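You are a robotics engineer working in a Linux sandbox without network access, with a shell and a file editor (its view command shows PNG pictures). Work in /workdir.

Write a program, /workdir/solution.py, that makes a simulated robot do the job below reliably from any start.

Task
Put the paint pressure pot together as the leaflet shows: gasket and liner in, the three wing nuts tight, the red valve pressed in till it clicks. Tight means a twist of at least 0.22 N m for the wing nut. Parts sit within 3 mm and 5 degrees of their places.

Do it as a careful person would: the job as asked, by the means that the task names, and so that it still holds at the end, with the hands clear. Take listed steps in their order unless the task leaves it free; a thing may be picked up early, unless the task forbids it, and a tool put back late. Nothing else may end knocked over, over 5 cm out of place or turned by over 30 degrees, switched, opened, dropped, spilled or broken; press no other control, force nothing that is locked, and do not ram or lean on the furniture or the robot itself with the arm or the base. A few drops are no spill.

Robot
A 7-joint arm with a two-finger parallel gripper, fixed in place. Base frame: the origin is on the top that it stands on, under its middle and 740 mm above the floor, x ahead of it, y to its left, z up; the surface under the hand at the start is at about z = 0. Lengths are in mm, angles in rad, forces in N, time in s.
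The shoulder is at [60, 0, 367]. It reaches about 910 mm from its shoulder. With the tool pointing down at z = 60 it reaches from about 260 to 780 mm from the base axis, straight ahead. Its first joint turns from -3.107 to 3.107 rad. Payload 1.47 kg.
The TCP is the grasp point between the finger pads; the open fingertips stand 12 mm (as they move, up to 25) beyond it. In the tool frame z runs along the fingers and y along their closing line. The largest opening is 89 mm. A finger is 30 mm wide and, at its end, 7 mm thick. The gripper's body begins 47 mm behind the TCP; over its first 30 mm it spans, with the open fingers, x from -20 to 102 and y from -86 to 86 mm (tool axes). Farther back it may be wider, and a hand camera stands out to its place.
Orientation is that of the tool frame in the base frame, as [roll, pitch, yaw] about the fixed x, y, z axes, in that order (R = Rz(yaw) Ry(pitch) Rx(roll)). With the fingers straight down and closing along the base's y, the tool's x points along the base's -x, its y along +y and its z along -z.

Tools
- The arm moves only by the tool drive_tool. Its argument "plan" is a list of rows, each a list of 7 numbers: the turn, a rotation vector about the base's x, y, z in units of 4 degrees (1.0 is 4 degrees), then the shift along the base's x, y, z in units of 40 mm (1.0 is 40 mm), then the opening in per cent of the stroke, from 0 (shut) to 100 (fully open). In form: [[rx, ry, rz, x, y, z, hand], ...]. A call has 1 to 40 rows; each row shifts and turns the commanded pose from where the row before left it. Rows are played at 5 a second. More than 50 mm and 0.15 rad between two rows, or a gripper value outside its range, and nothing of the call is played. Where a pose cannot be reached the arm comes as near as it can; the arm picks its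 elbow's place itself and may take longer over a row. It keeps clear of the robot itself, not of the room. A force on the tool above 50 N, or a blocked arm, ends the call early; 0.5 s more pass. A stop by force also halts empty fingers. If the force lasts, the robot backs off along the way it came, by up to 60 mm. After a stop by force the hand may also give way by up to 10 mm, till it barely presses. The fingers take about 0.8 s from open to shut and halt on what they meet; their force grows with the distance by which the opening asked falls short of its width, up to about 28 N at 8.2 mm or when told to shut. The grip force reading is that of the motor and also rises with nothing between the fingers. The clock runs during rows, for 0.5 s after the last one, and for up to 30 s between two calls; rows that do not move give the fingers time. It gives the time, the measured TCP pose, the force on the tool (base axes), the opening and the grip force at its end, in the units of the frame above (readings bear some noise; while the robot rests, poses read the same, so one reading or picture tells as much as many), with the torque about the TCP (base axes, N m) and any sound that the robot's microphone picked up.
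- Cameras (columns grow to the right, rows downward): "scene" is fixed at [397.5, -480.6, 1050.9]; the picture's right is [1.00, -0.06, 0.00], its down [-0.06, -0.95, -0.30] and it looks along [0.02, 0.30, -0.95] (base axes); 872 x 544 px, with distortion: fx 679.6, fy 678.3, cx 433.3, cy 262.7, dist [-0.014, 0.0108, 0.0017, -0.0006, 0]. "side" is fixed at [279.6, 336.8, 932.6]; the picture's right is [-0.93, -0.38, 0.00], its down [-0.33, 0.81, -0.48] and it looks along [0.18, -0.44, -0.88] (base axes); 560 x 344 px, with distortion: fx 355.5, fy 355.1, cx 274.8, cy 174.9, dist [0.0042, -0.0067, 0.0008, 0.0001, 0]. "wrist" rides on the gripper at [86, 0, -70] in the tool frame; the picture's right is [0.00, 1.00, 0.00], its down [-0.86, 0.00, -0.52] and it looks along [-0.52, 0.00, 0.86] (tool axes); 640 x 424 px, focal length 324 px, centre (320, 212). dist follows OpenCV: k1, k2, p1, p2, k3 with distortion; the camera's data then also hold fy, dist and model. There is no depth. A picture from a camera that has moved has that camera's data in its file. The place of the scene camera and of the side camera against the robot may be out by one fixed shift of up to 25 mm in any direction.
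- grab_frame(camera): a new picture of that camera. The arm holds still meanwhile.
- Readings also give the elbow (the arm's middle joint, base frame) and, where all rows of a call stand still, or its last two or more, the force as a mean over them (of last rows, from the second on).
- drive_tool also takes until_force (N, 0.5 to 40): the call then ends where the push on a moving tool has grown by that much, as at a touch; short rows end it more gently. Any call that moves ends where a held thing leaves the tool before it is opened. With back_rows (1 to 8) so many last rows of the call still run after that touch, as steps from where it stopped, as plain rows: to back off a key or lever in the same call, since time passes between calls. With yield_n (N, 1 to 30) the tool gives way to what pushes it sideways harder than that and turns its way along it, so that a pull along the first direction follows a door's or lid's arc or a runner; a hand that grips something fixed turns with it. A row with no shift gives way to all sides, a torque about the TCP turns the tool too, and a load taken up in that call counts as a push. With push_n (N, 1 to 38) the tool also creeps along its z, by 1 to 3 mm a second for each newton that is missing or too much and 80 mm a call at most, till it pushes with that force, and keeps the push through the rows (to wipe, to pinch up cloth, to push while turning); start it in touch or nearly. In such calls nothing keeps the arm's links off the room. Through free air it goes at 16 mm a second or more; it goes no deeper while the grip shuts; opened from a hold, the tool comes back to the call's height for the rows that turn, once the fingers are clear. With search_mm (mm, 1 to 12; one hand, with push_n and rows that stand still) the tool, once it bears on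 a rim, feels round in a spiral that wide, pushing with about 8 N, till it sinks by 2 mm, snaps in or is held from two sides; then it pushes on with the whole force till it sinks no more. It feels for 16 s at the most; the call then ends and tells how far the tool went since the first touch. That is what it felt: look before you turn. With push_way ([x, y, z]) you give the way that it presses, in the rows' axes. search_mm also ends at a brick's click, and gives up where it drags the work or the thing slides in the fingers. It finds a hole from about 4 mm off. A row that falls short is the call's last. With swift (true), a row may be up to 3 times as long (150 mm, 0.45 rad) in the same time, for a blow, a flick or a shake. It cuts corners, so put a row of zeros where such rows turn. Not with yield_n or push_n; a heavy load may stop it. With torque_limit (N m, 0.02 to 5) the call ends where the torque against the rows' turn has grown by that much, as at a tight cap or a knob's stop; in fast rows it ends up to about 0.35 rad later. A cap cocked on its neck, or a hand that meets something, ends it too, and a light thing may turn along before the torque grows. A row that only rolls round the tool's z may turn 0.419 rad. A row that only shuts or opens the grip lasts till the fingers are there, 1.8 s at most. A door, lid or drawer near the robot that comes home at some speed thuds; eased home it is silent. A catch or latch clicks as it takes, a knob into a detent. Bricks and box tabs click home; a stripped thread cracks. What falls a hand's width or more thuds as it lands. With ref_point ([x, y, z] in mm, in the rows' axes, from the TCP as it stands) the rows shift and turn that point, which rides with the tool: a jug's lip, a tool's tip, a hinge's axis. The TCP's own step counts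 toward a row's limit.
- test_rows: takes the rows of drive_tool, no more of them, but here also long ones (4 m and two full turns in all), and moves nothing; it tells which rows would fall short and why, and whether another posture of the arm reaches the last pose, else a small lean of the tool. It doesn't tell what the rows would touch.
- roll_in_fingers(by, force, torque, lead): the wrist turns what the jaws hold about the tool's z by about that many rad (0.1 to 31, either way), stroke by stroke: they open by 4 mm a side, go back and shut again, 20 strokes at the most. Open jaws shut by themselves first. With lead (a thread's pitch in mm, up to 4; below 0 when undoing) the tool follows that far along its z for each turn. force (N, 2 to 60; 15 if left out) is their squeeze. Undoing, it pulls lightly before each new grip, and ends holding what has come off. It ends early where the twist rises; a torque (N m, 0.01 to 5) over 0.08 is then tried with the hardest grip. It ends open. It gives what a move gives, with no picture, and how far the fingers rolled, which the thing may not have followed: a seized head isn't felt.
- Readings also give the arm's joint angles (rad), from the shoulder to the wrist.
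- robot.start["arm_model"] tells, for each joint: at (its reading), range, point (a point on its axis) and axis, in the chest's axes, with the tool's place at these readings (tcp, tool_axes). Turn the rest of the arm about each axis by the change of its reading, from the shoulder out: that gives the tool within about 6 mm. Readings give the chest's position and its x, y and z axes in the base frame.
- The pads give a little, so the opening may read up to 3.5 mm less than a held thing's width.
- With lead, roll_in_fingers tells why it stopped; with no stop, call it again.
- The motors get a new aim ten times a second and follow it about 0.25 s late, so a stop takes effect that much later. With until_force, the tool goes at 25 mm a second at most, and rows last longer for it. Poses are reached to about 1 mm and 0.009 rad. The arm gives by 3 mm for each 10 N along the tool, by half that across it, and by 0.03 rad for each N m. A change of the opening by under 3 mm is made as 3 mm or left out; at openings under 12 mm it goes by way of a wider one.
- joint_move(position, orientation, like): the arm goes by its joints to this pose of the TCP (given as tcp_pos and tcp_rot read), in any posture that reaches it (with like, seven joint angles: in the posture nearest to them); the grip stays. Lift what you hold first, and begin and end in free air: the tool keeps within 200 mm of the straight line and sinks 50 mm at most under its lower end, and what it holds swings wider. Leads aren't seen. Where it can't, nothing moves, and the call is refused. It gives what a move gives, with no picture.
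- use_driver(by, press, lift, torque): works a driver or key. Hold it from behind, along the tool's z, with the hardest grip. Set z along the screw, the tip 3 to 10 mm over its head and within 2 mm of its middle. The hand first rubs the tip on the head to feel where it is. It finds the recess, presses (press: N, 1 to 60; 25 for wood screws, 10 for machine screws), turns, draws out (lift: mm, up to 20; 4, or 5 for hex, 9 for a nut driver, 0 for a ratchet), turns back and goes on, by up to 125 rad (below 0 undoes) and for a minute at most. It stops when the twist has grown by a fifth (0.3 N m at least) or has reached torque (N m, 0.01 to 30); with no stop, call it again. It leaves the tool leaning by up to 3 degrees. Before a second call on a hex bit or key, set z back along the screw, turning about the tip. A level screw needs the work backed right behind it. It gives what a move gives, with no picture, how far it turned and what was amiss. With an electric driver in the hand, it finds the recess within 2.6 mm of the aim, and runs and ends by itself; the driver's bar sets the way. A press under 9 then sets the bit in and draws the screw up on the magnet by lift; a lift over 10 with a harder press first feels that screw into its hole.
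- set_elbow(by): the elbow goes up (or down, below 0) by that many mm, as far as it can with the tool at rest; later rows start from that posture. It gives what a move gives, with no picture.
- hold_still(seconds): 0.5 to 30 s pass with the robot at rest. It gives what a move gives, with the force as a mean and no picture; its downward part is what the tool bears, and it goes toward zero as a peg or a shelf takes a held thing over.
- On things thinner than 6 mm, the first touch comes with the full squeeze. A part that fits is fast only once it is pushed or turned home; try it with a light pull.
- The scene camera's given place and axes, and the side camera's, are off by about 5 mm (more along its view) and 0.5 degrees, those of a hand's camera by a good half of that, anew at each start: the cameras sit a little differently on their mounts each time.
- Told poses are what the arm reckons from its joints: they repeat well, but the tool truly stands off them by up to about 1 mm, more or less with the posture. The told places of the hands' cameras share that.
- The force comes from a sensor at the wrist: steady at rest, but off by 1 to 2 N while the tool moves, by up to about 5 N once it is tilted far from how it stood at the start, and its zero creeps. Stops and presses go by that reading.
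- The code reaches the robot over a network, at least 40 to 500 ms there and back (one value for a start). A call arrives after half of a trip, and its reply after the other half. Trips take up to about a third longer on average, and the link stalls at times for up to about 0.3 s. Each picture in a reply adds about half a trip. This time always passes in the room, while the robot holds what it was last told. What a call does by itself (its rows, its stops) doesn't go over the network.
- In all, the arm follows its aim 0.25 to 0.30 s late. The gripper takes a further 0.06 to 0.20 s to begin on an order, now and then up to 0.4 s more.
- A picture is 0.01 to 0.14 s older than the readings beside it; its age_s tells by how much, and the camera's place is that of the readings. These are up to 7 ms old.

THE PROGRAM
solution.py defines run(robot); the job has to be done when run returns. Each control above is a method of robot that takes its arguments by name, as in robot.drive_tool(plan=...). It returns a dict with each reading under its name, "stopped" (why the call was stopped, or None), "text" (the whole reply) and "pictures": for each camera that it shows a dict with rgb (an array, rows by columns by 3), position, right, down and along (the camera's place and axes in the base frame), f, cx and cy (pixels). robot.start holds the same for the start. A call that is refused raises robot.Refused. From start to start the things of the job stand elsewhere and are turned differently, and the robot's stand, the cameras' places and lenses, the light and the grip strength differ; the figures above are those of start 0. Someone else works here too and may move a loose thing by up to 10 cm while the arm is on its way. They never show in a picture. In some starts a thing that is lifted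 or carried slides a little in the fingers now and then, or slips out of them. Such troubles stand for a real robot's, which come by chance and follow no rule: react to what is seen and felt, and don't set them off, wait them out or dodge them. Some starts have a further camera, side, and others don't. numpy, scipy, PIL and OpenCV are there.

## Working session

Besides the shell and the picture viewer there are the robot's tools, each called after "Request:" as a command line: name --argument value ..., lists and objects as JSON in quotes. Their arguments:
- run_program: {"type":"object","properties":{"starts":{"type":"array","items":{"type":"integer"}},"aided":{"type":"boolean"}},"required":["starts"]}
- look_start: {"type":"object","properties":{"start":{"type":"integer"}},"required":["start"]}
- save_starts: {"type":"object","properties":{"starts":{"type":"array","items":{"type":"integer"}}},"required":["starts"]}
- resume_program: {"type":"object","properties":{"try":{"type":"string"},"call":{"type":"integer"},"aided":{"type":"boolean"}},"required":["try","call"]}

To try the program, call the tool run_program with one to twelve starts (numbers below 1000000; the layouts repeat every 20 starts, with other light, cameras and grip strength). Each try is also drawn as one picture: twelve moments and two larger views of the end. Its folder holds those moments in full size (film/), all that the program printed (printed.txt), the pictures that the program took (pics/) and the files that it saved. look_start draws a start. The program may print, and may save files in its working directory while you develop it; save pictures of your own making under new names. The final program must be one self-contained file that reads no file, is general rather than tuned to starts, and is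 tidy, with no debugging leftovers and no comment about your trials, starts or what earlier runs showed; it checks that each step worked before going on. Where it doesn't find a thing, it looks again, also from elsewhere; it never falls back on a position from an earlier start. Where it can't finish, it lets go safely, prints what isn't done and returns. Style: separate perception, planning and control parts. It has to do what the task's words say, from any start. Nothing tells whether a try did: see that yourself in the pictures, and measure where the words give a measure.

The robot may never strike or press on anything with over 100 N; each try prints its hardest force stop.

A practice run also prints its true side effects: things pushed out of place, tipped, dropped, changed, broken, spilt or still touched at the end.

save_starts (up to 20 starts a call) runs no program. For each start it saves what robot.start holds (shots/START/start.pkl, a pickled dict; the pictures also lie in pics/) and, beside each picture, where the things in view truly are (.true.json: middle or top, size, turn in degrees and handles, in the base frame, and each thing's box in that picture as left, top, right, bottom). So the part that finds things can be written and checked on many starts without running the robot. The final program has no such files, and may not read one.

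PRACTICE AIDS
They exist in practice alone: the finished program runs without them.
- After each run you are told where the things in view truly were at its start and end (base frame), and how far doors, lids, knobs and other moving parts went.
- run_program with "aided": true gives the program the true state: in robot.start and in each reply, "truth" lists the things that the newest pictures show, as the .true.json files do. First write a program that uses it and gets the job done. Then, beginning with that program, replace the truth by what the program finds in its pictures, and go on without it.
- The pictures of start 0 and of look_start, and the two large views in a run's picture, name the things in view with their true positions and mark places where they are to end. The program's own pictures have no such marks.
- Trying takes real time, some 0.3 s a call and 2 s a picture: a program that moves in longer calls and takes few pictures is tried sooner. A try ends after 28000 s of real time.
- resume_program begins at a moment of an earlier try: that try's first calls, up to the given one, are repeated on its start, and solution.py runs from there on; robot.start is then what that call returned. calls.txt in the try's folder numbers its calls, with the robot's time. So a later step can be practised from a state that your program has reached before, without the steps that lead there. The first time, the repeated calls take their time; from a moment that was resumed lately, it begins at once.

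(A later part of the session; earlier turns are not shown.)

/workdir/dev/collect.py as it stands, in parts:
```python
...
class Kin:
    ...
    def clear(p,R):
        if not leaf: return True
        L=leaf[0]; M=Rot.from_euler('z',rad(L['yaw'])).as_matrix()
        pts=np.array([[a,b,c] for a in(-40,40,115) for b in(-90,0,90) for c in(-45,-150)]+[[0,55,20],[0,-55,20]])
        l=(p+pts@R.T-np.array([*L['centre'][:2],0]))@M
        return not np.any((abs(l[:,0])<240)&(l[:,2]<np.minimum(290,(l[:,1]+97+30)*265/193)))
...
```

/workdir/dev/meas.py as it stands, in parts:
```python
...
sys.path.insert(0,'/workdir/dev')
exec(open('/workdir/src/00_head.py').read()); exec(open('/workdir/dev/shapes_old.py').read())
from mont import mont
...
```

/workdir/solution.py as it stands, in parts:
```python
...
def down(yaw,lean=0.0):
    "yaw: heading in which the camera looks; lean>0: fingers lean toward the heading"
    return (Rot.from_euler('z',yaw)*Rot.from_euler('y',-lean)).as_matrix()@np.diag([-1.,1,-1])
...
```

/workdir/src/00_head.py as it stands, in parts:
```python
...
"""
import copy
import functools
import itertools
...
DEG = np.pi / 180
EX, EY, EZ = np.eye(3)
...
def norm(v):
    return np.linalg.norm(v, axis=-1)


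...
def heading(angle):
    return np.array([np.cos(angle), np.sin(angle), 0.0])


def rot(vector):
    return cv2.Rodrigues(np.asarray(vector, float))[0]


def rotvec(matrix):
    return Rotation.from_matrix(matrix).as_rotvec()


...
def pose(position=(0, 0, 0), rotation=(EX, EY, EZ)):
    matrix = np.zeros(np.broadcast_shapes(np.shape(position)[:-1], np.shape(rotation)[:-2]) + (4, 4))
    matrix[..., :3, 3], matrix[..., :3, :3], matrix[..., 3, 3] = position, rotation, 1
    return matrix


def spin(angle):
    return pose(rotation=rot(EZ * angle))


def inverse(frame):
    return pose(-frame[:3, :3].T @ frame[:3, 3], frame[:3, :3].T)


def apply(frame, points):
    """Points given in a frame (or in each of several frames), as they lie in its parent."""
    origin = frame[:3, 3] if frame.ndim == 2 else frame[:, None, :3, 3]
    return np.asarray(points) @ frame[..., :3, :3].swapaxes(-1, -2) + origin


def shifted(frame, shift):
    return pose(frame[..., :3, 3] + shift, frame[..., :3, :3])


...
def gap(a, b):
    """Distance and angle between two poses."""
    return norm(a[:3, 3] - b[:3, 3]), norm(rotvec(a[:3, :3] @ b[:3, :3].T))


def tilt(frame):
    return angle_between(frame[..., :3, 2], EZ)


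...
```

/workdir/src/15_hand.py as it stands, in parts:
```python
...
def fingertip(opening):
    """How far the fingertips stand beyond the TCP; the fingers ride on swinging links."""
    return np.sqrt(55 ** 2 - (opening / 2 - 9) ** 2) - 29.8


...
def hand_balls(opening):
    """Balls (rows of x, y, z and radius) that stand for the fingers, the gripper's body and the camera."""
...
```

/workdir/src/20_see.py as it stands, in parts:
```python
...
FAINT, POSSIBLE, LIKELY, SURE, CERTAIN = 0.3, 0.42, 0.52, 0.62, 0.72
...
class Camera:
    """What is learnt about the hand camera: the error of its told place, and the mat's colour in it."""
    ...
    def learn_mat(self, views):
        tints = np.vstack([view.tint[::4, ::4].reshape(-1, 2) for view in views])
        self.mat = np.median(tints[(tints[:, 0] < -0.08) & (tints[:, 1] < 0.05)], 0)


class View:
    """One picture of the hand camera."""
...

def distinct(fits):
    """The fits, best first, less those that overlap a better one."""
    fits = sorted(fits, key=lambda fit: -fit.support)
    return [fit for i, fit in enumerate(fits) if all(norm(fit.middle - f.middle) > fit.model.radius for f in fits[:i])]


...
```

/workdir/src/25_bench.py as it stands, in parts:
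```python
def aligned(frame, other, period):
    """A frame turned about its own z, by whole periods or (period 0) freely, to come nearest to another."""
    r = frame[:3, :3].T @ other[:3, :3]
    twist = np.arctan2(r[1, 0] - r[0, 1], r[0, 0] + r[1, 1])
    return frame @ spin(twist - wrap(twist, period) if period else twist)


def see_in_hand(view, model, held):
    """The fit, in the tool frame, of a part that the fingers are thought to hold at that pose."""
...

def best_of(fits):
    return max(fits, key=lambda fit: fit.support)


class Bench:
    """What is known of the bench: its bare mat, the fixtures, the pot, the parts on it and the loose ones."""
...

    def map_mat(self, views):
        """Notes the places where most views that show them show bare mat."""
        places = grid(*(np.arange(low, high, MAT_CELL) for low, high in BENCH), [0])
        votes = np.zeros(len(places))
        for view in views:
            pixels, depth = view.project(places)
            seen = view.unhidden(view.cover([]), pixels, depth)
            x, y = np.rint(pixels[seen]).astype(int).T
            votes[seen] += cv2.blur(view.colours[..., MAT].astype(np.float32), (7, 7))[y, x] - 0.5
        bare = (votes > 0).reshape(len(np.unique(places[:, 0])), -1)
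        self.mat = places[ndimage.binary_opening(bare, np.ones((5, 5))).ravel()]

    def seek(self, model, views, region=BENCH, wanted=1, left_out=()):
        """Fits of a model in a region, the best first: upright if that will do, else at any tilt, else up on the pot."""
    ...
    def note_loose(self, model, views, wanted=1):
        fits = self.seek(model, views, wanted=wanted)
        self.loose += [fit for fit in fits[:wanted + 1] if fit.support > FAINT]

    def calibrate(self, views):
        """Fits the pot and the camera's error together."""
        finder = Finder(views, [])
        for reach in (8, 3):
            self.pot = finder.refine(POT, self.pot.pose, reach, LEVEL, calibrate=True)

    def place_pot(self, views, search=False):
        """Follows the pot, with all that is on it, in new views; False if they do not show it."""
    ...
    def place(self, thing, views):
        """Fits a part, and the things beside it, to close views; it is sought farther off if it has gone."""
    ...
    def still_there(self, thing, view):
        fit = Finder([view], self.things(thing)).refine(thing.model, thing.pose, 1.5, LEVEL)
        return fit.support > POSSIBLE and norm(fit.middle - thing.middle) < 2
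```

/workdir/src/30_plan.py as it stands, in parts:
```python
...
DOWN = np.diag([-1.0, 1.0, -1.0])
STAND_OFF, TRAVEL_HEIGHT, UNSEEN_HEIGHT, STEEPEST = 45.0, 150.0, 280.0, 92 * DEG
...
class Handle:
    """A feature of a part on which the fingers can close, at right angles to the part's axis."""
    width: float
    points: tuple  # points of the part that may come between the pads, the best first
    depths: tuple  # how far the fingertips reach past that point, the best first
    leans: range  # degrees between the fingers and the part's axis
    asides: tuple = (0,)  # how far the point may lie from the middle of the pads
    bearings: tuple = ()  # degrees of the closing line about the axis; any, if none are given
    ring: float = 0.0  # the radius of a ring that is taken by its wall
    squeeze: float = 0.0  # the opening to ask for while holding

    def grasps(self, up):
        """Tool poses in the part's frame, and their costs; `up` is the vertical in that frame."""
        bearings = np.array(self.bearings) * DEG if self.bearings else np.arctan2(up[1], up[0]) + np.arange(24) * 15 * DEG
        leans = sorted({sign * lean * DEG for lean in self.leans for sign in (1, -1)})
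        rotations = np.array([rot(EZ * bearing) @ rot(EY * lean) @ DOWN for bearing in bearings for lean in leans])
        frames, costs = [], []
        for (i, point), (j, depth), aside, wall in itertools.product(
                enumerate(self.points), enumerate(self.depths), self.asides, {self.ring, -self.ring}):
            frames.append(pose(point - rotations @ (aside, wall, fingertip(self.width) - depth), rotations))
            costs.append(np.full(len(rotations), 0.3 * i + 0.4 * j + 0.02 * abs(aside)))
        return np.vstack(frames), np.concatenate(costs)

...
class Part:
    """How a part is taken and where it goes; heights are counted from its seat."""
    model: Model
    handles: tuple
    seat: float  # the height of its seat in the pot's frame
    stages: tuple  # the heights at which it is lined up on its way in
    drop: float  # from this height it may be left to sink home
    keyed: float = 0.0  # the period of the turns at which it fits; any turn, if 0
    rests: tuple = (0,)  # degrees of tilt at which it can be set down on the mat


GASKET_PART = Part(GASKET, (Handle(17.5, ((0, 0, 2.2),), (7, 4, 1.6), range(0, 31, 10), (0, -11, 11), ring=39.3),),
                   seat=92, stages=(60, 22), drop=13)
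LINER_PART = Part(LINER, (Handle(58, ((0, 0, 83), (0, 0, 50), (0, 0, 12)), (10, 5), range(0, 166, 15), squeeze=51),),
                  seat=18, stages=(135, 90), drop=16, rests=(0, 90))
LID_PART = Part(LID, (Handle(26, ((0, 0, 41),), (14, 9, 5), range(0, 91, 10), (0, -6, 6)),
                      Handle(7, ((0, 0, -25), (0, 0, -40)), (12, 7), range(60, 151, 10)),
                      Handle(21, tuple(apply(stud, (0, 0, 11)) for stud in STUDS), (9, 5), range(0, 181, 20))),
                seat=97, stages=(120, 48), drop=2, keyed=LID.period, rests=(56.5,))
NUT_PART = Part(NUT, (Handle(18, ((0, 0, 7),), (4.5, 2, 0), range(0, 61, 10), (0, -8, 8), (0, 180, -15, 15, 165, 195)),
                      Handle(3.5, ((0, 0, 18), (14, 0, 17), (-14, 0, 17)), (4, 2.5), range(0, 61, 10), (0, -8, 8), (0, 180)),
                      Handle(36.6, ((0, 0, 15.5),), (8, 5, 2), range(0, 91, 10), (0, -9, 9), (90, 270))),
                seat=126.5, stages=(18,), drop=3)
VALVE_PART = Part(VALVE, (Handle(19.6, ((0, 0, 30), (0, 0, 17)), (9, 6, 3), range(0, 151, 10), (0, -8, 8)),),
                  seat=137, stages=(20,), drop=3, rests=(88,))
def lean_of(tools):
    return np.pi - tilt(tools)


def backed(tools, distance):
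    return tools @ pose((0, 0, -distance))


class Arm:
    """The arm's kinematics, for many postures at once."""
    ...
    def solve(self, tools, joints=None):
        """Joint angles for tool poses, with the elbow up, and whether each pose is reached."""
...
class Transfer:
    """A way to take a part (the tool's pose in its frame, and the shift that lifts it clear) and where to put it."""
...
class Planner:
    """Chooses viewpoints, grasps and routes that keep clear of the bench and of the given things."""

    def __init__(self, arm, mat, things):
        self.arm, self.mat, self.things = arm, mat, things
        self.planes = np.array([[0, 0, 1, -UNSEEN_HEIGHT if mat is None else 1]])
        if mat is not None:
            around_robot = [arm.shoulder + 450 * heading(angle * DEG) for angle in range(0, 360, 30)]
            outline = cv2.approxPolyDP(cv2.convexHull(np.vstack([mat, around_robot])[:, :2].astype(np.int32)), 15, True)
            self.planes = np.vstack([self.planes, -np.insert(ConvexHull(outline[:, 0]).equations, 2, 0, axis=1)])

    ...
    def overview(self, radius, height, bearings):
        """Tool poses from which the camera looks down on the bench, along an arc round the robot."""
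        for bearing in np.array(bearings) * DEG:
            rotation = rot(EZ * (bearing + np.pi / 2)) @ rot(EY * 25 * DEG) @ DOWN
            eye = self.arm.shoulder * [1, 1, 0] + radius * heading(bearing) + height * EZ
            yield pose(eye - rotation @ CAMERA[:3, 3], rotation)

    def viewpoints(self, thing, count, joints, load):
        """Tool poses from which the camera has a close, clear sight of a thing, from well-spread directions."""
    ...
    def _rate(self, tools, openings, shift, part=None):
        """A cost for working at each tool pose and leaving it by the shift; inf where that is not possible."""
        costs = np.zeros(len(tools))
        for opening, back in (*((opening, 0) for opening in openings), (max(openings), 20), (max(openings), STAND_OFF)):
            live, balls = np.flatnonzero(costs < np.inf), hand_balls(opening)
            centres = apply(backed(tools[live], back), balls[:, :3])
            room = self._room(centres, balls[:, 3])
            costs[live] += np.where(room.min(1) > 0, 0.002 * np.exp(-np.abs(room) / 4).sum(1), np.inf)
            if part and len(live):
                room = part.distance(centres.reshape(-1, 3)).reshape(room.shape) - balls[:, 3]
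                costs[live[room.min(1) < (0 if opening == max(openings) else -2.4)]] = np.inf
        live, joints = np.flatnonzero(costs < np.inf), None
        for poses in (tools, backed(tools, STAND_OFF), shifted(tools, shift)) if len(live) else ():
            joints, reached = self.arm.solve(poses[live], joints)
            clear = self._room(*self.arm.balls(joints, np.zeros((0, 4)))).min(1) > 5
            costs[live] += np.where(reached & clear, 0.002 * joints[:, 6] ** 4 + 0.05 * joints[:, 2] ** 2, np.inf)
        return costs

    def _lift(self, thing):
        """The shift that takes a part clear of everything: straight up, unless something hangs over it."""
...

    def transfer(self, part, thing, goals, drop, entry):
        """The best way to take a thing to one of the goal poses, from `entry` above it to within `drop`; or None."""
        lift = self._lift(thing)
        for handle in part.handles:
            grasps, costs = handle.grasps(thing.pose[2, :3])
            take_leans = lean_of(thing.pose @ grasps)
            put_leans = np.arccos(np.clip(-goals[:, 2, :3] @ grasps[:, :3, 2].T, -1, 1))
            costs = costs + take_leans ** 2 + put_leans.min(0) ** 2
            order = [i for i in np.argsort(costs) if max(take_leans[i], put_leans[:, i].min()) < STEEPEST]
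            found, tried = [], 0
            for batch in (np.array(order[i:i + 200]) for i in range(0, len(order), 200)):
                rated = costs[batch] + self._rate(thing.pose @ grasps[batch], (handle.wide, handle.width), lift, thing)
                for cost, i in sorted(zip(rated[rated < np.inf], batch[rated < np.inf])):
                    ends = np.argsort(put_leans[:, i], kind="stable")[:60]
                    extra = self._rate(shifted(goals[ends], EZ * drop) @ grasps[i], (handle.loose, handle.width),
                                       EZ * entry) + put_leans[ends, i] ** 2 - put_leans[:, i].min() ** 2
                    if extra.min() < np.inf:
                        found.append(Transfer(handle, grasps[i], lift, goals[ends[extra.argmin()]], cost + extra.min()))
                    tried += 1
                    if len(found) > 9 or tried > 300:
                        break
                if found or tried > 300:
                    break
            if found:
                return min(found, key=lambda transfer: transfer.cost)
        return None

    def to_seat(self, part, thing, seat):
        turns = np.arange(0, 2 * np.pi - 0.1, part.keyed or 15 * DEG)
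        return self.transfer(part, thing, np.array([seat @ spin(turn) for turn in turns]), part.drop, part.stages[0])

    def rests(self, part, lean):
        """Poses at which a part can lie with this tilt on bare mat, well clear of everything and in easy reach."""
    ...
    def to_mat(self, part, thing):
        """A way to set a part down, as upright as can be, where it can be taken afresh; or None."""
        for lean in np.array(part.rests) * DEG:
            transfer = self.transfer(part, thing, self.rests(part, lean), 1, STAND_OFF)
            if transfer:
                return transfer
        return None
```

```bash
cd /workdir && python3 - <<'E'
p='src/30_plan.py'; s=open(p).read()
old=s[s.index("    def transfer(self, part"):s.index("    def to_seat(")]
new='''    def _transfers(self, handle, thing, lift, goals, drop, entry):
        """Ways to take a thing by a handle to one of the goal poses, roughly the best first."""
        grasps, costs = handle.grasps(thing.pose[2, :3])
        take_leans = lean_of(thing.pose @ grasps)
        put_leans = np.arccos(np.clip(-goals[:, 2, :3] @ grasps[:, :3, 2].T, -1, 1))
        costs = costs + take_leans ** 2 + put_leans.min(0) ** 2
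        order = np.argsort(costs)
        order, trials = order[np.maximum(take_leans, put_leans.min(0))[order] < STEEPEST], 150
        for batch in np.split(order, range(200, len(order), 200)):
            rated = costs[batch] + self._rate(thing.pose @ grasps[batch], (handle.wide, handle.width), lift, thing)
            for cost, i in sorted(zip(rated[rated < np.inf], batch[rated < np.inf]))[:min(trials, 40)]:
                ends, trials = np.argsort(put_leans[:, i], kind="stable")[:48], trials - 1
                totals = cost + put_leans[ends, i] ** 2 - put_leans[:, i].min() ** 2 + self._rate(
                    shifted(goals[ends], EZ * drop) @ grasps[i], (handle.loose, handle.width), EZ * entry)
                if totals.min() < np.inf:
                    yield Transfer(handle, grasps[i], lift, goals[ends[totals.argmin()]], totals.min())

    def transfer(self, part, thing, goals, drop, entry):
        """The best way to take a thing to one of the goal poses, from `entry` above it to within `drop`; or None."""
        lift, found = self._lift(thing), []
        for handle in part.handles:
            if all(transfer.cost > handle.cost for transfer in found):
                found += itertools.islice(self._transfers(handle, thing, lift, goals, drop, entry), 5)
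        return min(found, key=lambda transfer: transfer.cost, default=None)

'''
s=s.replace(old,new)
s=s.replace("    squeeze: float = 0.0  # the opening to ask for while holding\n","    squeeze: float = 0.0  # the opening to ask for while holding\n    cost: float = 0.0\n")
s=s.replace("0.3 * i + 0.4 * j","self.cost + 0.3 * i + 0.4 * j")
s=s.replace("range(60, 151, 10)),","range(60, 151, 10), cost=1.5),").replace("range(0, 181, 20))),","range(0, 181, 20), cost=2)),")
s=s.replace("(0, -8, 8), (0, 180)),","(0, -8, 8), (0, 180), cost=0.9),").replace("(0, -9, 9), (90, 270))),","(0, -9, 9), (90, 270), cost=1)),")
s=s.replace('''    def __init__(self, arm, mat, things):
        self.arm, self.mat, self.things = arm, mat, things
''','''    def __init__(self, arm, mat, things, shunned=()):
        self.arm, self.mat, self.things, self.shunned = arm, mat, things, shunned
''')
s=s.replace('''        costs = np.zeros(len(tools))
        for opening''','''        costs = np.zeros(len(tools))
        for tool in self.shunned:
            costs += 0.6 * np.all(norm((tools - tool)[:, :3].swapaxes(1, 2)) < (0.4, 0.4, 0.1, 15), 1)
        for opening''')
open(p,'w').write(s)
p='src/20_see.py'; s=open(p).read()
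s=s.replace('''    fits = sorted(fits, key=lambda fit: -fit.support)
''','''    fits = sorted(fits, key=credit, reverse=True)
''')
s=s.replace('''def distinct(''','''def credit(fit):
    """Support, less a little for tilt: of two poses that look alike, the upright one is likelier."""
    return fit.support - 0.03 * tilt(fit.pose)


def best_of(fits):
    return max(fits, key=credit)


def distinct(''')
open(p,'w').write(s)
p='src/25_bench.py'; s=open(p).read()
s=s.replace('''def best_of(fits):
    return max(fits, key=lambda fit: fit.support)


''','')
open(p,'w').write(s)
E
cat > src/40_control.py <<'E'


# ======================================================================================
# Control
# ======================================================================================

ROW_SHIFT, ROW_TURN, ROW_ROLL, MOST_ROWS = 40.0, 4 * DEG, 0.32, 40
TOUCH = 3.5


class Setback(Exception):
    """A step went wrong in a way that another attempt may mend."""


class Driver:
    """Moves the arm and the fingers, and reads the sensors."""

    def __init__(self, robot):
        self.robot, self.reading, self.camera = robot, robot.start, Camera()
        self.opening, self.sounds = STROKE, []

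    @property
    def tool(self):
        return pose(self.reading["tcp_pos"], Rotation.from_euler("xyz", self.reading["tcp_rot"]).as_matrix())

    @property
    def joints(self):
        return np.array(self.reading["joint angles"])

    @property
    def width(self):
        return self.reading["gripper_width"]

    def _call(self, control, **arguments):
        """Runs one of the robot's controls; True if it was not stopped on the way."""
        try:
            self.reading = getattr(self.robot, control)(**arguments)
        except self.robot.Refused as refusal:
            raise Setback(f"the robot refused a move ({refusal})") from refusal
        if self.reading.get("heard"):
            self.sounds.append(str(self.reading["heard"]))
        return not self.reading["stopped"]

    def _drive(self, turn, shift, rows, **options):
        row = np.r_[turn / rows / ROW_TURN, shift / rows / ROW_SHIFT, 100 * self.opening / STROKE].tolist()
        return all(self._call("drive_tool", plan=[row] * min(MOST_ROWS, rows - done), **options)
                   for done in range(0, rows, MOST_ROWS))

    def look(self):
        picture = self.robot.grab_frame(camera="wrist")["pictures"]["wrist"]
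        return View(picture, self.camera, self.tool, self.width)

    def feel(self):
        """Force and torque on the resting tool."""
        self._call("hold_still", seconds=0.5)
        return np.array(self.reading["ft_force"]), np.array(self.reading["moment"])

    def grip(self, opening):
        if opening != self.opening:
            self.opening = opening
            self._drive(np.zeros(3), np.zeros(3), 1)

    def swing_to(self, tool, joints):
        return self._call("joint_move", position=tool[:3, 3].tolist(), like=joints.tolist(),
                          orientation=Rotation.from_matrix(tool[:3, :3]).as_euler("xyz").tolist())

    def move(self, target, step=20.0, **options):
        """Goes straight to a pose; False if a force stopped the tool or a load left it."""
        turn, shift = rotvec(target[:3, :3] @ self.tool[:3, :3].T), (target - self.tool)[:3, 3]
        return self._drive(turn, shift, int(max(norm(shift) / step, norm(turn) / 0.12)) + 1, **options)

    def settle(self, target):
        """Goes to a pose in free air, as exactly as the arm can."""
        for _ in range(3):
            distance, angle = gap(self.tool, target)
            if (distance < 0.45 and angle < 0.01) or not self.move(target):
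                break

    def roll(self, angle, rate=ROW_ROLL):
        """Turns the hand about its own axis; above 0 is clockwise for a tool that points down."""
        return self._drive(self.tool[:3, 2] * angle, np.zeros(3), int(abs(angle) / rate) + 1)
E
cat > src/50_job.py <<'E'


# ======================================================================================
# The job
# ======================================================================================

SURVEYS = ((480, 450, range(-80, 81, 20)), (560, 400, range(70, -71, -20)), (330, 400, range(-75, 76, 30)))
ATTEMPTS = 9
SNUG, TIGHT = 0.12, 0.33
STROKE_END, NUT_OPENING = np.pi / 2, 46.0


class GaveUp(Exception):
    """The job cannot go on."""


@dataclass
class Load:
    """A part in the fingers: its pose in the tool frame, and the opening at which it is held."""
    part: Part
    thing: Thing
    handle: Handle
    held: np.ndarray
    width: float


class Job:
    def __init__(self, robot):
        self.driver, self.arm, self.bench = Driver(robot), Arm(robot.start), Bench()
        self.load, self.shunned = None, []

    # ---- getting about and looking ----

    def planner(self, *left_out):
        things = self.bench.things(self.load and self.load.thing, *left_out)
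        return Planner(self.arm, self.bench.mat, things, self.shunned)

    def balls(self):
        """Balls that stand for the hand and its load."""
        if not self.load:
            return hand_balls(self.driver.opening)
        hull = apply(self.load.held, self.load.thing.model.hull)
        return np.vstack([hand_balls(self.load.handle.width), np.c_[hull, np.full(len(hull), 2)]])

    def check_load(self):
        """Keeps track of the part in the fingers, and notices when it has left them."""
        load = self.load
        if load:
            load.thing.pose = self.driver.tool @ load.held
            if self.driver.width < (load.width + 2 * load.handle.squeeze) / 3:
                load.thing.pose = shifted(load.thing.pose, -EZ * load.thing.hull[:, 2].min())
                load.thing.support, self.load = FAINT, None
                raise Setback(f"the {load.thing.model.name} slipped out of the fingers")

    def travel(self, target):
        route = self.planner().route(self.driver.joints, target, self.balls())
        if not route:
            raise Setback("there is no clear way for the arm")
        for tool, joints in route:
            arrived = self.driver.swing_to(tool, joints)
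            self.check_load()
            if not arrived:
                raise Setback("the arm was stopped on its way")

    def look_from(self, tools):
        views = []
        for tool in tools:
            try:
                self.travel(tool)
                views.append(self.driver.look())
            except Setback:
                if self.load or self.driver.opening < STROKE:
                    raise
        return views

    def inspect(self, thing, count):
        if not self.load:
            self.driver.grip(STROKE)
        return self.look_from(self.planner(thing).viewpoints(thing, count, self.driver.joints, self.balls()))

    def survey(self):
        """Finds the pot, the fixtures and the parts, and learns the camera's error on the pot."""
        bench, views = self.bench, []
        for arc in SURVEYS:
            views += self.look_from(self.planner().overview(*arc))
            self.driver.camera.learn_mat(views)
            bench.fixtures[1:] = []
            bench.fixtures += bench.seek(LEAFLET, views)[:1]
            bench.pot = next((fit for fit in bench.seek(POT, views) if fit.support > FAINT), None)
            if bench.pot:
                break
        else:
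            raise GaveUp("the pot is nowhere to be seen")
        bench.calibrate(views)
        bench.map_mat(views)
        bench.calibrate(views + self.inspect(bench.pot, 4))
        for model in (GASKET, LINER, LID):
            bench.note_loose(model, views)
        for model in (LID_BOARD, GASKET_BOARD):
            bench.fixtures += bench.seek(model, views)[:1]
        bench.note_loose(VALVE, views)
        bench.note_loose(NUT, views, len(STUDS))

    def locate(self, model):
        """A loose part of this kind, placed exactly by close views; the bench is searched anew if need be."""
        for arc in (None, *SURVEYS):
            if arc:
                self.bench.note_loose(model, self.look_from(self.planner().overview(*arc)))
            for thing in [thing for thing in self.bench.loose if thing.model is model]:
                if thing in self.bench.loose and self.examine(thing):
                    return thing
                self.bench.forget(thing)
        raise GaveUp(f"no {model.name} is to be seen")

    def examine(self, thing):
        """Places a thing by close views, and follows it if it has strayed; False if it is not there."""
        for _ in range(3):
            expected = thing.middle
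            views = self.inspect(thing, 2)
            if norm(expected - self.bench.pot.middle) < POT.radius:
                self.bench.place_pot(views, search=True)
            self.bench.place(thing, views)
            if thing.support < FAINT or (thing.support > LIKELY and norm(thing.middle - expected) < 35):
                break
        return thing.support > LIKELY

    # ---- taking and putting ----

    def take(self, part, thing, transfer):
        driver, handle, tool = self.driver, transfer.handle, thing.pose @ transfer.grasp
        doubted = any(norm((tool - other)[:3, 3]) < 30 for other in self.shunned)
        self.shunned.append(tool)
        driver.grip(handle.wide)
        self.travel(backed(tool, STAND_OFF))
        if not doubted and not self.bench.still_there(thing, driver.look()):
            raise Setback(f"the {thing.model.name} has moved")
        if driver.move(backed(tool, 4), until_force=TOUCH):
            driver.move(tool, until_force=TOUCH)
        if gap(driver.tool, tool)[0] > 2.5:
            raise Setback(f"the fingers did not get round the {thing.model.name}")
        held = inverse(driver.tool) @ thing.pose
        held[1, 3] = inverse(transfer.grasp)[1, 3]
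        driver.grip(handle.squeeze)
        if not max(handle.width - 4.5, handle.width / 3) < driver.width < handle.width + 4:
            raise Setback(f"the fingers missed the {thing.model.name}")
        self.load = Load(part, thing, handle, held, driver.width)
        driver.move(shifted(driver.tool, transfer.lift), step=12)
        self.check_load()

    def line_up(self, goal, height, keyed):
        """Holds the load that far above a goal in the pot's frame, by a look at both; gives the tool's pose for the goal."""
        driver, load, pot = self.driver, self.load, self.bench.pot
        for _ in range(3):
            view = driver.look()
            load.held = see_in_hand(view, load.thing.model, load.held).pose
            self.check_load()
            if not self.bench.place_pot([view]):
                self.find_pot()
                self.travel(shifted(pot.pose @ goal, EZ * load.part.stages[0]) @ inverse(load.held))
            tool = aligned(pot.pose @ goal, load.thing.pose, keyed) @ inverse(load.held)
            distance, angle = gap(driver.tool, shifted(tool, EZ * height))
            driver.settle(shifted(tool, EZ * height))
            self.check_load()
            if distance < 4 and angle < 4 * DEG:
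                break
        return tool

    def find_pot(self):
        if not any(self.bench.place_pot(self.inspect(self.bench.pot, 2), search=True) for _ in range(2)):
            raise Setback("the pot is not where it was")

    def lower(self, tool, drop):
        """Lowers the load until it touches, feeling about if it catches; False if it stays over `drop` short."""
        driver = self.driver
        for aside in (np.zeros(3), *(1.3 * heading(angle * DEG) for angle in (0, 180, 60, 240, 120, 300))):
            if aside.any():
                driver.settle(shifted(tool, aside + EZ * (driver.tool[2, 3] - tool[2, 3] + 3)))
            driver.move(shifted(tool, aside - 3 * EZ), step=3, until_force=TOUCH)
            self.check_load()
            if driver.tool[2, 3] - tool[2, 3] < drop:
                return True
        return False

    def release(self):
        load, self.load = self.load, None
        self.driver.grip(load.handle.loose)
        self.driver.move(backed(self.driver.tool, STAND_OFF))

    def insert(self, transfer):
        load, pot = self.load, self.bench.pot
        part, goal = load.part, inverse(pot.pose) @ transfer.goal
        self.travel(shifted(transfer.goal, EZ * part.stages[0]) @ inverse(load.held))
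        for _ in range(2):
            tool = self.line_up(goal, part.stages[0], part.keyed)
            for height in part.stages[1:]:
                self.driver.move(shifted(tool, EZ * height), until_force=TOUCH)
                tool = self.line_up(goal, height, part.keyed)
            if self.lower(tool, part.drop):
                self.release()
                load.thing.pose = aligned(pot.pose @ goal, load.thing.pose, part.keyed)
                return
            self.driver.move(shifted(tool, EZ * part.stages[0]))
        raise Setback(f"the {part.model.name} does not go in")

    def set_down(self, goal):
        load = self.load
        self.travel(shifted(goal, EZ * STAND_OFF) @ inverse(load.held))
        load.held = see_in_hand(self.driver.look(), load.thing.model, load.held).pose
        self.driver.move(shifted(goal, EZ * STAND_OFF) @ inverse(load.held))
        self.driver.move(shifted(goal, -EZ * 10) @ inverse(load.held), step=4, until_force=TOUCH)
        self.check_load()
        self.release()

    def recover(self):
        """After a setback: puts down whatever is in the fingers, and draws the hand back."""
        if self.load:
            goal = self.planner().rest_for(self.load.part, self.load.handle, self.load.held)
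            with contextlib.suppress(Setback):
                if goal is not None:
                    self.set_down(goal)
        if self.load:
            self.driver.move(shifted(self.driver.tool, -EZ * self.load.thing.hull[:, 2].min()), until_force=TOUCH)
            self.load.thing.pose = self.driver.tool @ self.load.held
            self.release()
        self.driver.grip(min(STROKE, max(self.driver.opening, round(self.driver.width) + 9)))
        self.driver.move(backed(self.driver.tool, STAND_OFF))

    def fit(self, part, place=pose()):
        """Brings a part to its seat over a place on the pot, and sees that it sits there."""
        bench, self.shunned = self.bench, []
        for _ in range(ATTEMPTS):
            thing = self.locate(part.model)
            seat = bench.pot.pose @ shifted(place, EZ * part.seat)
            if part.sits(thing, seat):
                bench.forget(thing)
                bench.fitted.append(thing)
                return thing
            planner = self.planner(thing)
            direct = planner.to_seat(part, thing, seat)
            transfer = direct or planner.to_mat(part, thing)
            if not transfer:
                raise GaveUp(f"the {part.model.name} lies where the hand cannot take it")
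            try:
                self.take(part, thing, transfer)
                if direct:
                    self.insert(transfer)
                else:
                    self.set_down(transfer.goal)
            except Setback as setback:
                print(f"Trying again: {setback}.")
                self.recover()
        raise GaveUp(f"the {part.model.name} would not go into its place")

    # ---- the wing nuts ----

    def reach_nut(self, nut):
        """Brings the open fingers down round a nut's hub, with room to turn it clockwise."""
        if not self.examine(nut):
            raise GaveUp("a wing nut is no longer to be seen on its stud")
        tool = self.planner().over_nut(nut)
        self.driver.grip(NUT_OPENING)
        self.travel(backed(tool, STAND_OFF))
        self.driver.move(backed(tool, 3), until_force=TOUCH)
        self.driver.settle(tool)
        return tool

    def next_stroke(self, centre):
        """Lets go of the nut and turns back by half a turn, to the same place between its wings."""
        driver = self.driver
        driver.grip(NUT_OPENING)
        driver.roll(-np.pi)
        driver.settle(aligned(centre, driver.tool, 0))

    def leave_nut(self, nut):
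        nut.pose = aligned(nut.pose, self.driver.tool @ pose(rotation=DOWN), 0)
        self.driver.grip(NUT_OPENING)
        self.driver.move(backed(self.driver.tool, STAND_OFF))

    def run_down(self, nut, lid):
        """Spins a nut down its stud until it is just clear of the lid's lug."""
        driver = self.driver
        for _ in range(4):
            slack = (inverse(lid.pose) @ nut.pose)[2, 3] - LUG_HEIGHT
            if slack < 1.6:
                return
            centre, angle = self.reach_nut(nut), 2 * np.pi * (slack - 0.8) / PITCH
            while True:
                stroke = min(angle, STROKE_END - driver.joints[6])
                driver.grip(0)
                driver.roll(stroke)
                sunk, angle = -EZ * PITCH * stroke / (2 * np.pi), angle - stroke
                centre, nut.pose = shifted(centre, sunk), shifted(nut.pose, sunk)
                if angle < 0.5:
                    break
                self.next_stroke(centre)
            self.leave_nut(nut)
            self.examine(nut)
        raise GaveUp("a wing nut does not run down its stud")

    def tighten(self, nut, torque):
        """Turns a nut in small steps until it resists with that torque; gives the angle that this took."""
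        driver, centre = self.driver, self.reach_nut(nut)
        zero, twist, turned_by = driver.feel()[1][2], 0.0, 0.0
        while twist < torque:
            if turned_by > 6 * np.pi:
                raise GaveUp("a wing nut does not get tight")
            if driver.joints[6] > STROKE_END + 3 * twist:
                centre = shifted(centre, -EZ * PITCH / 4)
                self.next_stroke(centre)
            step = np.clip(1.1 * (torque - twist), 0.05, 0.3) if twist > 0.05 else 0.3
            driver.grip(0)
            driver.roll(step, rate=0.15)
            twist, turned_by = driver.feel()[1][2] - zero, turned_by + step
        self.leave_nut(nut)
        return turned_by

    def fit_nuts(self):
        lid, nuts = self.bench.fitted[-1], []
        for stud in STUDS:
            nuts.append(self.fit(NUT_PART, stud))
            self.run_down(nuts[-1], lid)
        for torque in (SNUG, TIGHT, TIGHT):
            for nut in nuts:
                self.tighten(nut, torque)

    # ---- the valve ----

    def fit_valve(self):
        driver, valve = self.driver, self.fit(VALVE_PART)
        tool = self.planner().on_valve(valve)
        driver.grip(0)
        self.travel(backed(tool, 25))
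        for force in (28, 36):
            driver.settle(backed(tool, 4))
            driver.sounds.clear()
            driver.move(backed(tool, -22), step=1.5, until_force=force)
            driver.move(backed(tool, 25))
            if driver.sounds:
                return
        raise GaveUp("the valve does not click")

    def withdraw(self):
        self.recover()
        with contextlib.suppress(Setback):
            self.travel(next(self.planner().overview(450, 430, [self.driver.joints[0] / DEG])))


def run(robot):
    job = Job(robot)
    steps = [("finding the parts", job.survey),
             ("the gasket", lambda: job.fit(GASKET_PART)),
             ("the liner", lambda: job.fit(LINER_PART)),
             ("the lid", lambda: job.fit(LID_PART)),
             ("the wing nuts", job.fit_nuts),
             ("the valve", job.fit_valve)]
    try:
        while steps:
            steps[0][1]()
            print(f"Done: {steps.pop(0)[0]}.")
    except (GaveUp, Setback) as reason:
        print(f"Stopped, as {reason}. Not done: {', '.join(name for name, _ in steps)}.")
    job.withdraw()
E
python3 - <<'E'
p='src/30_plan.py'; s=open(p).read()
s=s.replace('''    rests: tuple = (0,)  # degrees of tilt at which it can be set down on the mat
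''','''    rests: tuple = (0,)  # degrees of tilt at which it can be set down on the mat

    def sits(self, thing, seat):
        offset = thing.middle - apply(seat, self.model.middle)
        return (norm(offset[:2]) < 2.2 and abs(offset[2]) < 2.5
                and gap(aligned(seat, thing.pose, self.keyed), thing.pose)[1] * self.model.radius < 3)
''')
s+='''
    def rest_for(self, part, handle, held):
        """A pose on the mat at which a part that is held like this can be let go; or None."""
        for lean in np.array(part.rests) * DEG:
            goals = self.rests(part, lean)
            goals = goals[np.argsort(lean_of(goals @ inverse(held)), kind="stable")[:150]]
            tools = shifted(goals, EZ) @ inverse(held)
            costs = lean_of(tools) ** 2 + self._rate(tools, (handle.loose, handle.width), EZ * STAND_OFF)
            if costs.min() < np.inf:
                return goals[costs.argmin()]
        return None

    def _handiest(self, tools, roll):
        joints, reached = self.arm.solve(tools)
        return tools[np.argmin(np.abs(joints[:, 6] - roll) + 9 * ~reached)]

    def over_nut(self, nut):
        """The upright tool pose that has the pads at a nut's hub."""
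        upright = aligned(pose(nut.middle - NUT.middle), nut.pose, 0)
        grasp = pose(EZ * (fingertip(18) + 3.5), DOWN)
        return self._handiest(np.array([upright @ spin(turn) @ grasp for turn in (0, np.pi)]), -0.5)

    def on_valve(self, valve):
        """The upright tool pose that has the shut fingertips on the valve's cap."""
        top = apply(valve.pose, EZ * VALVE.high[2]) + EZ * fingertip(0)
        return self._handiest(pose(top, [rot(EZ * yaw * DEG) @ DOWN for yaw in range(0, 360, 15)]), 0)
'''
open(p,'w').write(s)
p='src/25_bench.py'; s=open(p).read()
s=s.replace('''    def map_mat(''','''    def forget(self, thing):
        self.loose = [other for other in self.loose if other is not thing]

    def map_mat(''')
open(p,'w').write(s)
p='src/00_head.py'; s=open(p).read()
s=s.replace("import copy\n","import contextlib\nimport copy\n")
open(p,'w').write(s)
E
cat > dev/shim.py <<'E'


# ---------------- development shim: logging, recording ----------------
import pickle as _pk, time as _tm, traceback as _tb, sys as _sys
np.set_printoptions(suppress=True, precision=1, linewidth=200)
_NAMES={'pressure pot':(POT,(0,0,68)),'black gasket':(GASKET,(0,0,2.6)),'cup':(LINER,(0,0,45.7)),'pot lid':(LID,(0,10,-8)),'nut':(NUT,(0,0,11.6)),'valve':(VALVE,(0,0,20)),'lid board':(LID_BOARD,(0,0,39)),'gasket board':(GASKET_BOARD,(0,0,8.7)),'leaflet':(LEAFLET,(0,0,133))}
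class _Rec:
    def __init__(s, robot):
        s.r, s.start, s.Refused, s.log, s.truth, s.t, s.cpu = robot, robot.start, robot.Refused, [], [], 0, _tm.process_time()
    def __getattr__(s, name):
        def call(**k):
            try: o = getattr(s.r, name)(**k)
            except s.Refused as e:
                s.log.append((name, k, str(e))); _say('REFUSED', name, e); raise
            s.log.append((name, k, {**o, 'pictures': {c: {a: b for a, b in p.items() if a != 'rgb'} for c, p in (o.get('pictures') or {}).items()}}))
            s.t = o.get('time_s', s.t)
            if name == 'grab_frame': s.truth = o.get('truth') or []
            else:
                ex = [l[:170] for l in o['text'].split('\n') if l.split(':')[0] not in ('time_s','tcp_pos','tcp_rot','ft_force','moment','gripper_width','grip_force','joint angles','elbow','chest position','chest axes','mean force','truth') and not l.startswith('joints allow') and 'as much as was asked' not in l and l.strip()]
                if ex: _say('  !', name, ex)
            return o
        return call
_R = None
def _say(*a): print('[%d %.0fs c%.0f]' % (len(_R.log), _R.t, _tm.process_time() - _R.cpu), *a, flush=True)
def _desc(t, P=None):
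    P = t.pose if P is None else P; s = '%s %s T%.1f Y%.0f s%.2f' % (t.model.name, P[:3, 3], tilt(P) / DEG, np.arctan2(P[1, 0], P[0, 0]) / DEG, t.support)
    c = [(apply(P @ spin(k * 2 * np.pi / 3 * (m is LID)), off) - u['centre'], u) for u in _R.truth for n, (m, off) in _NAMES.items() if m is t.model and u['name'].endswith(n) for k in range(3)]
    if c: e, u = min(c, key=lambda c: norm(c[0])); s += ' | err %s T%s Y%s' % (e, u['tilt'], u['yaw'])
    return s
def _wrap(owner, name, after):
    f = getattr(owner, name) if not isinstance(owner, dict) else owner[name]
    def g(*a, **k):
        r = f(*a, **k); m = after(r, *a, **k)
        if m: _say(name, m)
        return r
    owner.__setitem__(name, g) if isinstance(owner, dict) else setattr(owner, name, g)
def _tr(r, p, part, t, *a): return 'NONE' if r is None else 'w%.0f cost %.2f lean %.0f/%.0f tipz %.1f lift %s goal %s' % (r.handle.width, r.cost, lean_of(t.pose @ r.grasp) / DEG, lean_of(r.goal @ r.grasp) / DEG, apply(r.grasp, EZ * fingertip(r.handle.width))[2], r.lift, r.goal[:3, 3])
_wrap(Job, 'survey', lambda r, j: 'cam %s %s\n   ' % (j.driver.camera.error[:3, 3], rotvec(j.driver.camera.error[:3, :3]) / DEG) + '\n   '.join(_desc(t).split('|')[0] for t in j.bench.fixtures[1:] + [j.bench.pot] + j.bench.loose))
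_wrap(Bench, 'place', lambda r, b, t, v: '%dv ' % len(v) + _desc(t))
_wrap(Bench, 'place_pot', lambda r, b, v, **k: (not r or _VERBOSE) and '%s %dv ' % (r, len(v)) + _desc(b.pot))
_wrap(Bench, 'still_there', lambda r, *a: not r and 'NO')
_wrap(Planner, 'to_seat', _tr); _wrap(Planner, 'to_mat', _tr)
_wrap(globals(), 'see_in_hand', lambda r, v, m, h: 'd %s r %s w%.1f ' % (r.middle - apply(h, m.middle), rotvec(r.pose[:3, :3] @ h[:3, :3].T) / DEG, v.opening) + _desc(r, v.tool @ r.pose))
_wrap(Job, 'take', lambda r, j, *a: 'w %.1f f %.1f' % (j.driver.width, j.driver.reading['grip_force']))
_wrap(Driver, 'move', lambda r, d, t, step=20, **k: (not r or gap(d.tool, t)[0] > 2) and '%s left %s F %s' % (r, (d.tool - t)[:3, 3], d.reading['ft_force']))
_tw = []
_wrap(Driver, 'feel', lambda r, d: _tw.append('%.2f:%.2f' % (d.joints[6], r[1][2])))
def _tight(r, j, n, q): m = '%s %s ' % (q, r) + ' '.join(_tw); _tw.clear(); return m
_wrap(Job, 'tighten', _tight)
_VERBOSE = True
_run = run
def run(robot):
    global _R
    _R = _Rec(robot)
    try: _run(_R)
    except Exception: _tb.print_exc(file=_sys.stdout)
    _say('end')
    if not hasattr(robot, 'replay'): _pk.dump(({k: v for k, v in robot.start.items() if k != 'pictures'}, _R.log), open('log.pkl', 'wb'))
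E
cat > dev/build.sh <<'E'
cd /workdir; cat src/*.py > solution.py; [ "$1" = final ] || cat dev/shim.py >> solution.py; python3 -m py_compile solution.py && wc -l solution.py
E
cat > .gitignore <<'E'
runs
shots
tmp
pics
start0
__pycache__
E
sh dev/build.sh; git add -A >/dev/null 2>&1; git commit -qm "first full draft" 2>&1 | head -2
```

```text
1717 solution.py
bash: line 716: git: command not found
```

Request:
run_program --starts '[5]' --aided true

```text
start 5: the program ran to its end; ended at 1035 s after 700 calls; force stops 0; side effects: none; picture: runs/018_start5/film.png
truly, at the start (base frame, mm): blue pressure pot middle [425.0, -80.0, 68.0], turned 5.0 degrees; black gasket middle [237.0, 134.0, 20.0], turned -43.0 degrees; white liner cup middle [502.0, 90.0, 46.0], turned -125.0 degrees; pot lid middle [699.0, -228.0, 70.0], turned -45.0 degrees; red relief valve middle [774.0, -357.0, 20.0], turned 82.0 degrees; wing nut middle [483.0, -230.0, 12.0], turned 8.0 degrees; wing nut middle [612.0, -315.0, 20.0], turned 55.0 degrees; wing nut middle [658.0, -361.0, 20.0], turned 20.0 degrees
truly, at the end (base frame, mm): blue pressure pot middle [425.0, -79.0, 68.0], turned 5.0 degrees; black gasket middle [425.0, -79.0, 94.0], turned -40.0 degrees; white liner cup middle [425.0, -80.0, 64.0], turned -161.0 degrees; pot lid middle [423.0, -69.0, 89.0], turned 5.0 degrees; red relief valve middle [774.0, -357.0, 20.0], turned 82.0 degrees; wing nut middle [377.0, -112.0, 130.0], turned 18.0 degrees; wing nut middle [420.0, -21.0, 130.0], turned -53.0 degrees; wing nut middle [477.0, -104.0, 130.0], turned 4.0 degrees; paint pot leaflet middle [727.0, 110.0, 133.0], turned -50.0 degrees; gasket board middle [268.0, 167.0, 9.0],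 turned -43.0 degrees
 wing nut [ 477.6 -103.6  125.7] T0.0 Y-4 s0.76 | err [ 0.6  0.4 -0.7] T0 Y-4.0
[481 751s c74] place_pot True 2v pot [425.2 -79.2   0. ] T0.0 Y5 s0.81 | err [0.2 0.8 0. ] T0 Y5.0
[481 751s c74] place 2v wing nut [ 477.8 -103.5  119.8] T0.0 Y119 s0.73 | err [0.8 0.5 0.4] T0 Y-61.0
[485 759s c75] place_pot True 2v pot [425.4 -79.2   0. ] T0.0 Y5 s0.81 | err [0.4 0.8 0. ] T0 Y5.0
[485 759s c76] place 2v wing nut [420.1 -21.2 119.2] T0.0 Y159 s0.67 | err [ 0.1  0.8 -0.2] T0 Y160.0
[538 823s c76] tighten 0.12 4.097999999999998 0.30:0.01 0.60:0.02 0.90:0.05 1.21:0.04 1.51:0.04 1.81:0.03 -1.05:0.03 -0.74:0.03 -0.44:0.02 -0.15:0.02 0.15:-0.01 0.46:0.07 0.52:0.07 0.58:0.05 0.89:0.07 0.95:0.09 1.00:0.11 1.06:0.10 1.11:0.11 1.16:0.12 1.20:0.12 1.25:0.13
[543 829s c78] place_pot True 2v pot [425.5 -78.9   0. ] T0.0 Y4 s0.81 | err [0.5 0.1 0. ] T0 Y5.0
[543 829s c79] place 2v wing nut [ 377.8 -111.9  119.8] T0.0 Y-165 s0.69 | err [ 0.8  1.1 -0.6] T0 Y15.0
[616 919s c79] tighten 0.12 6.615999999999997 -0.60:0.02 -0.30:0.00 -0.01:0.01 0.29:0.04 0.59:0.02 0.89:0.06 1.19:0.00 1.49:0.04 1.79:0.03 -1.03:-0.01 -0.74:0.00 -0.43:-0.03 -0.13:0.03 0.16:0.01 0.46:0.04 0.76:0.06 1.06:0.04 1.36:0.06 1.66:0.00 -1.19:0.03 -0.89:0.07 -0.59:0.08 -0.53:0.10 -0.47:0.10 -0.42:0.13 -0.38:0.12 -0.33:0.10 -0.27:0.15
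[621 925s c81] place_pot True 2v pot [425.4 -78.7   0. ] T0.0 Y5 s0.81 | err [0.4 0.3 0. ] T0 Y5.0
[621 925s c82] place 2v wing nut [ 477.8 -103.4  119.7] T0.0 Y119 s0.68 | err [0.8 0.6 0.3] T0 Y-61.0
[685 1006s c82] tighten 0.12 5.554999999999998 0.81:0.00 1.10:0.04 1.39:0.04 1.68:0.02 -1.08:0.02 -0.79:0.02 -0.50:0.03 -0.21:0.02 0.07:0.03 0.37:0.02 0.67:0.01 0.95:0.01 1.24:0.02 1.52:0.03 1.81:0.01 -0.93:0.04 -0.64:0.07 -0.58:0.08 -0.55:0.04 -0.24:0.01 0.05:0.08 0.10:0.12
[690 1011s c83] place_pot True 2v pot [425.4 -78.7   0. ] T0.0 Y5 s0.81 | err [0.4 0.3 0. ] T0 Y5.0
[690 1011s c86] place 2v wing nut [420.1 -20.6 118.6] T0.0 Y110 s0.39 | err [0.1 0.4 0.2] T0 Y-53.0
[694 1019s c87] place_pot True 2v pot [425.4 -78.9   0. ] T0.0 Y5 s0.81 | err [0.4 0.1 0. ] T0 Y5.0
[694 1019s c89] place 2v wing nut [420.1 -20.8 118.2] T0.0 Y113 s0.38 | err [ 0.1  0.2 -0.2] T0 Y-53.0
[698 1026s c91] place_pot True 2v pot [425.4 -79.    0. ] T0.0 Y5 s0.81 | err [ 0.4 -0.   0.1] T0 Y5.0
[698 1026s c93] place 2v wing nut [420.4 -20.9 118.5] T0.0 Y115 s0.40 | err [0.4 0.1 0.1] T0 Y-53.0
Stopped, as a wing nut is no longer to be seen on its stud. Not done: the wing nuts, the valve.
[700 1035s c93] end
```

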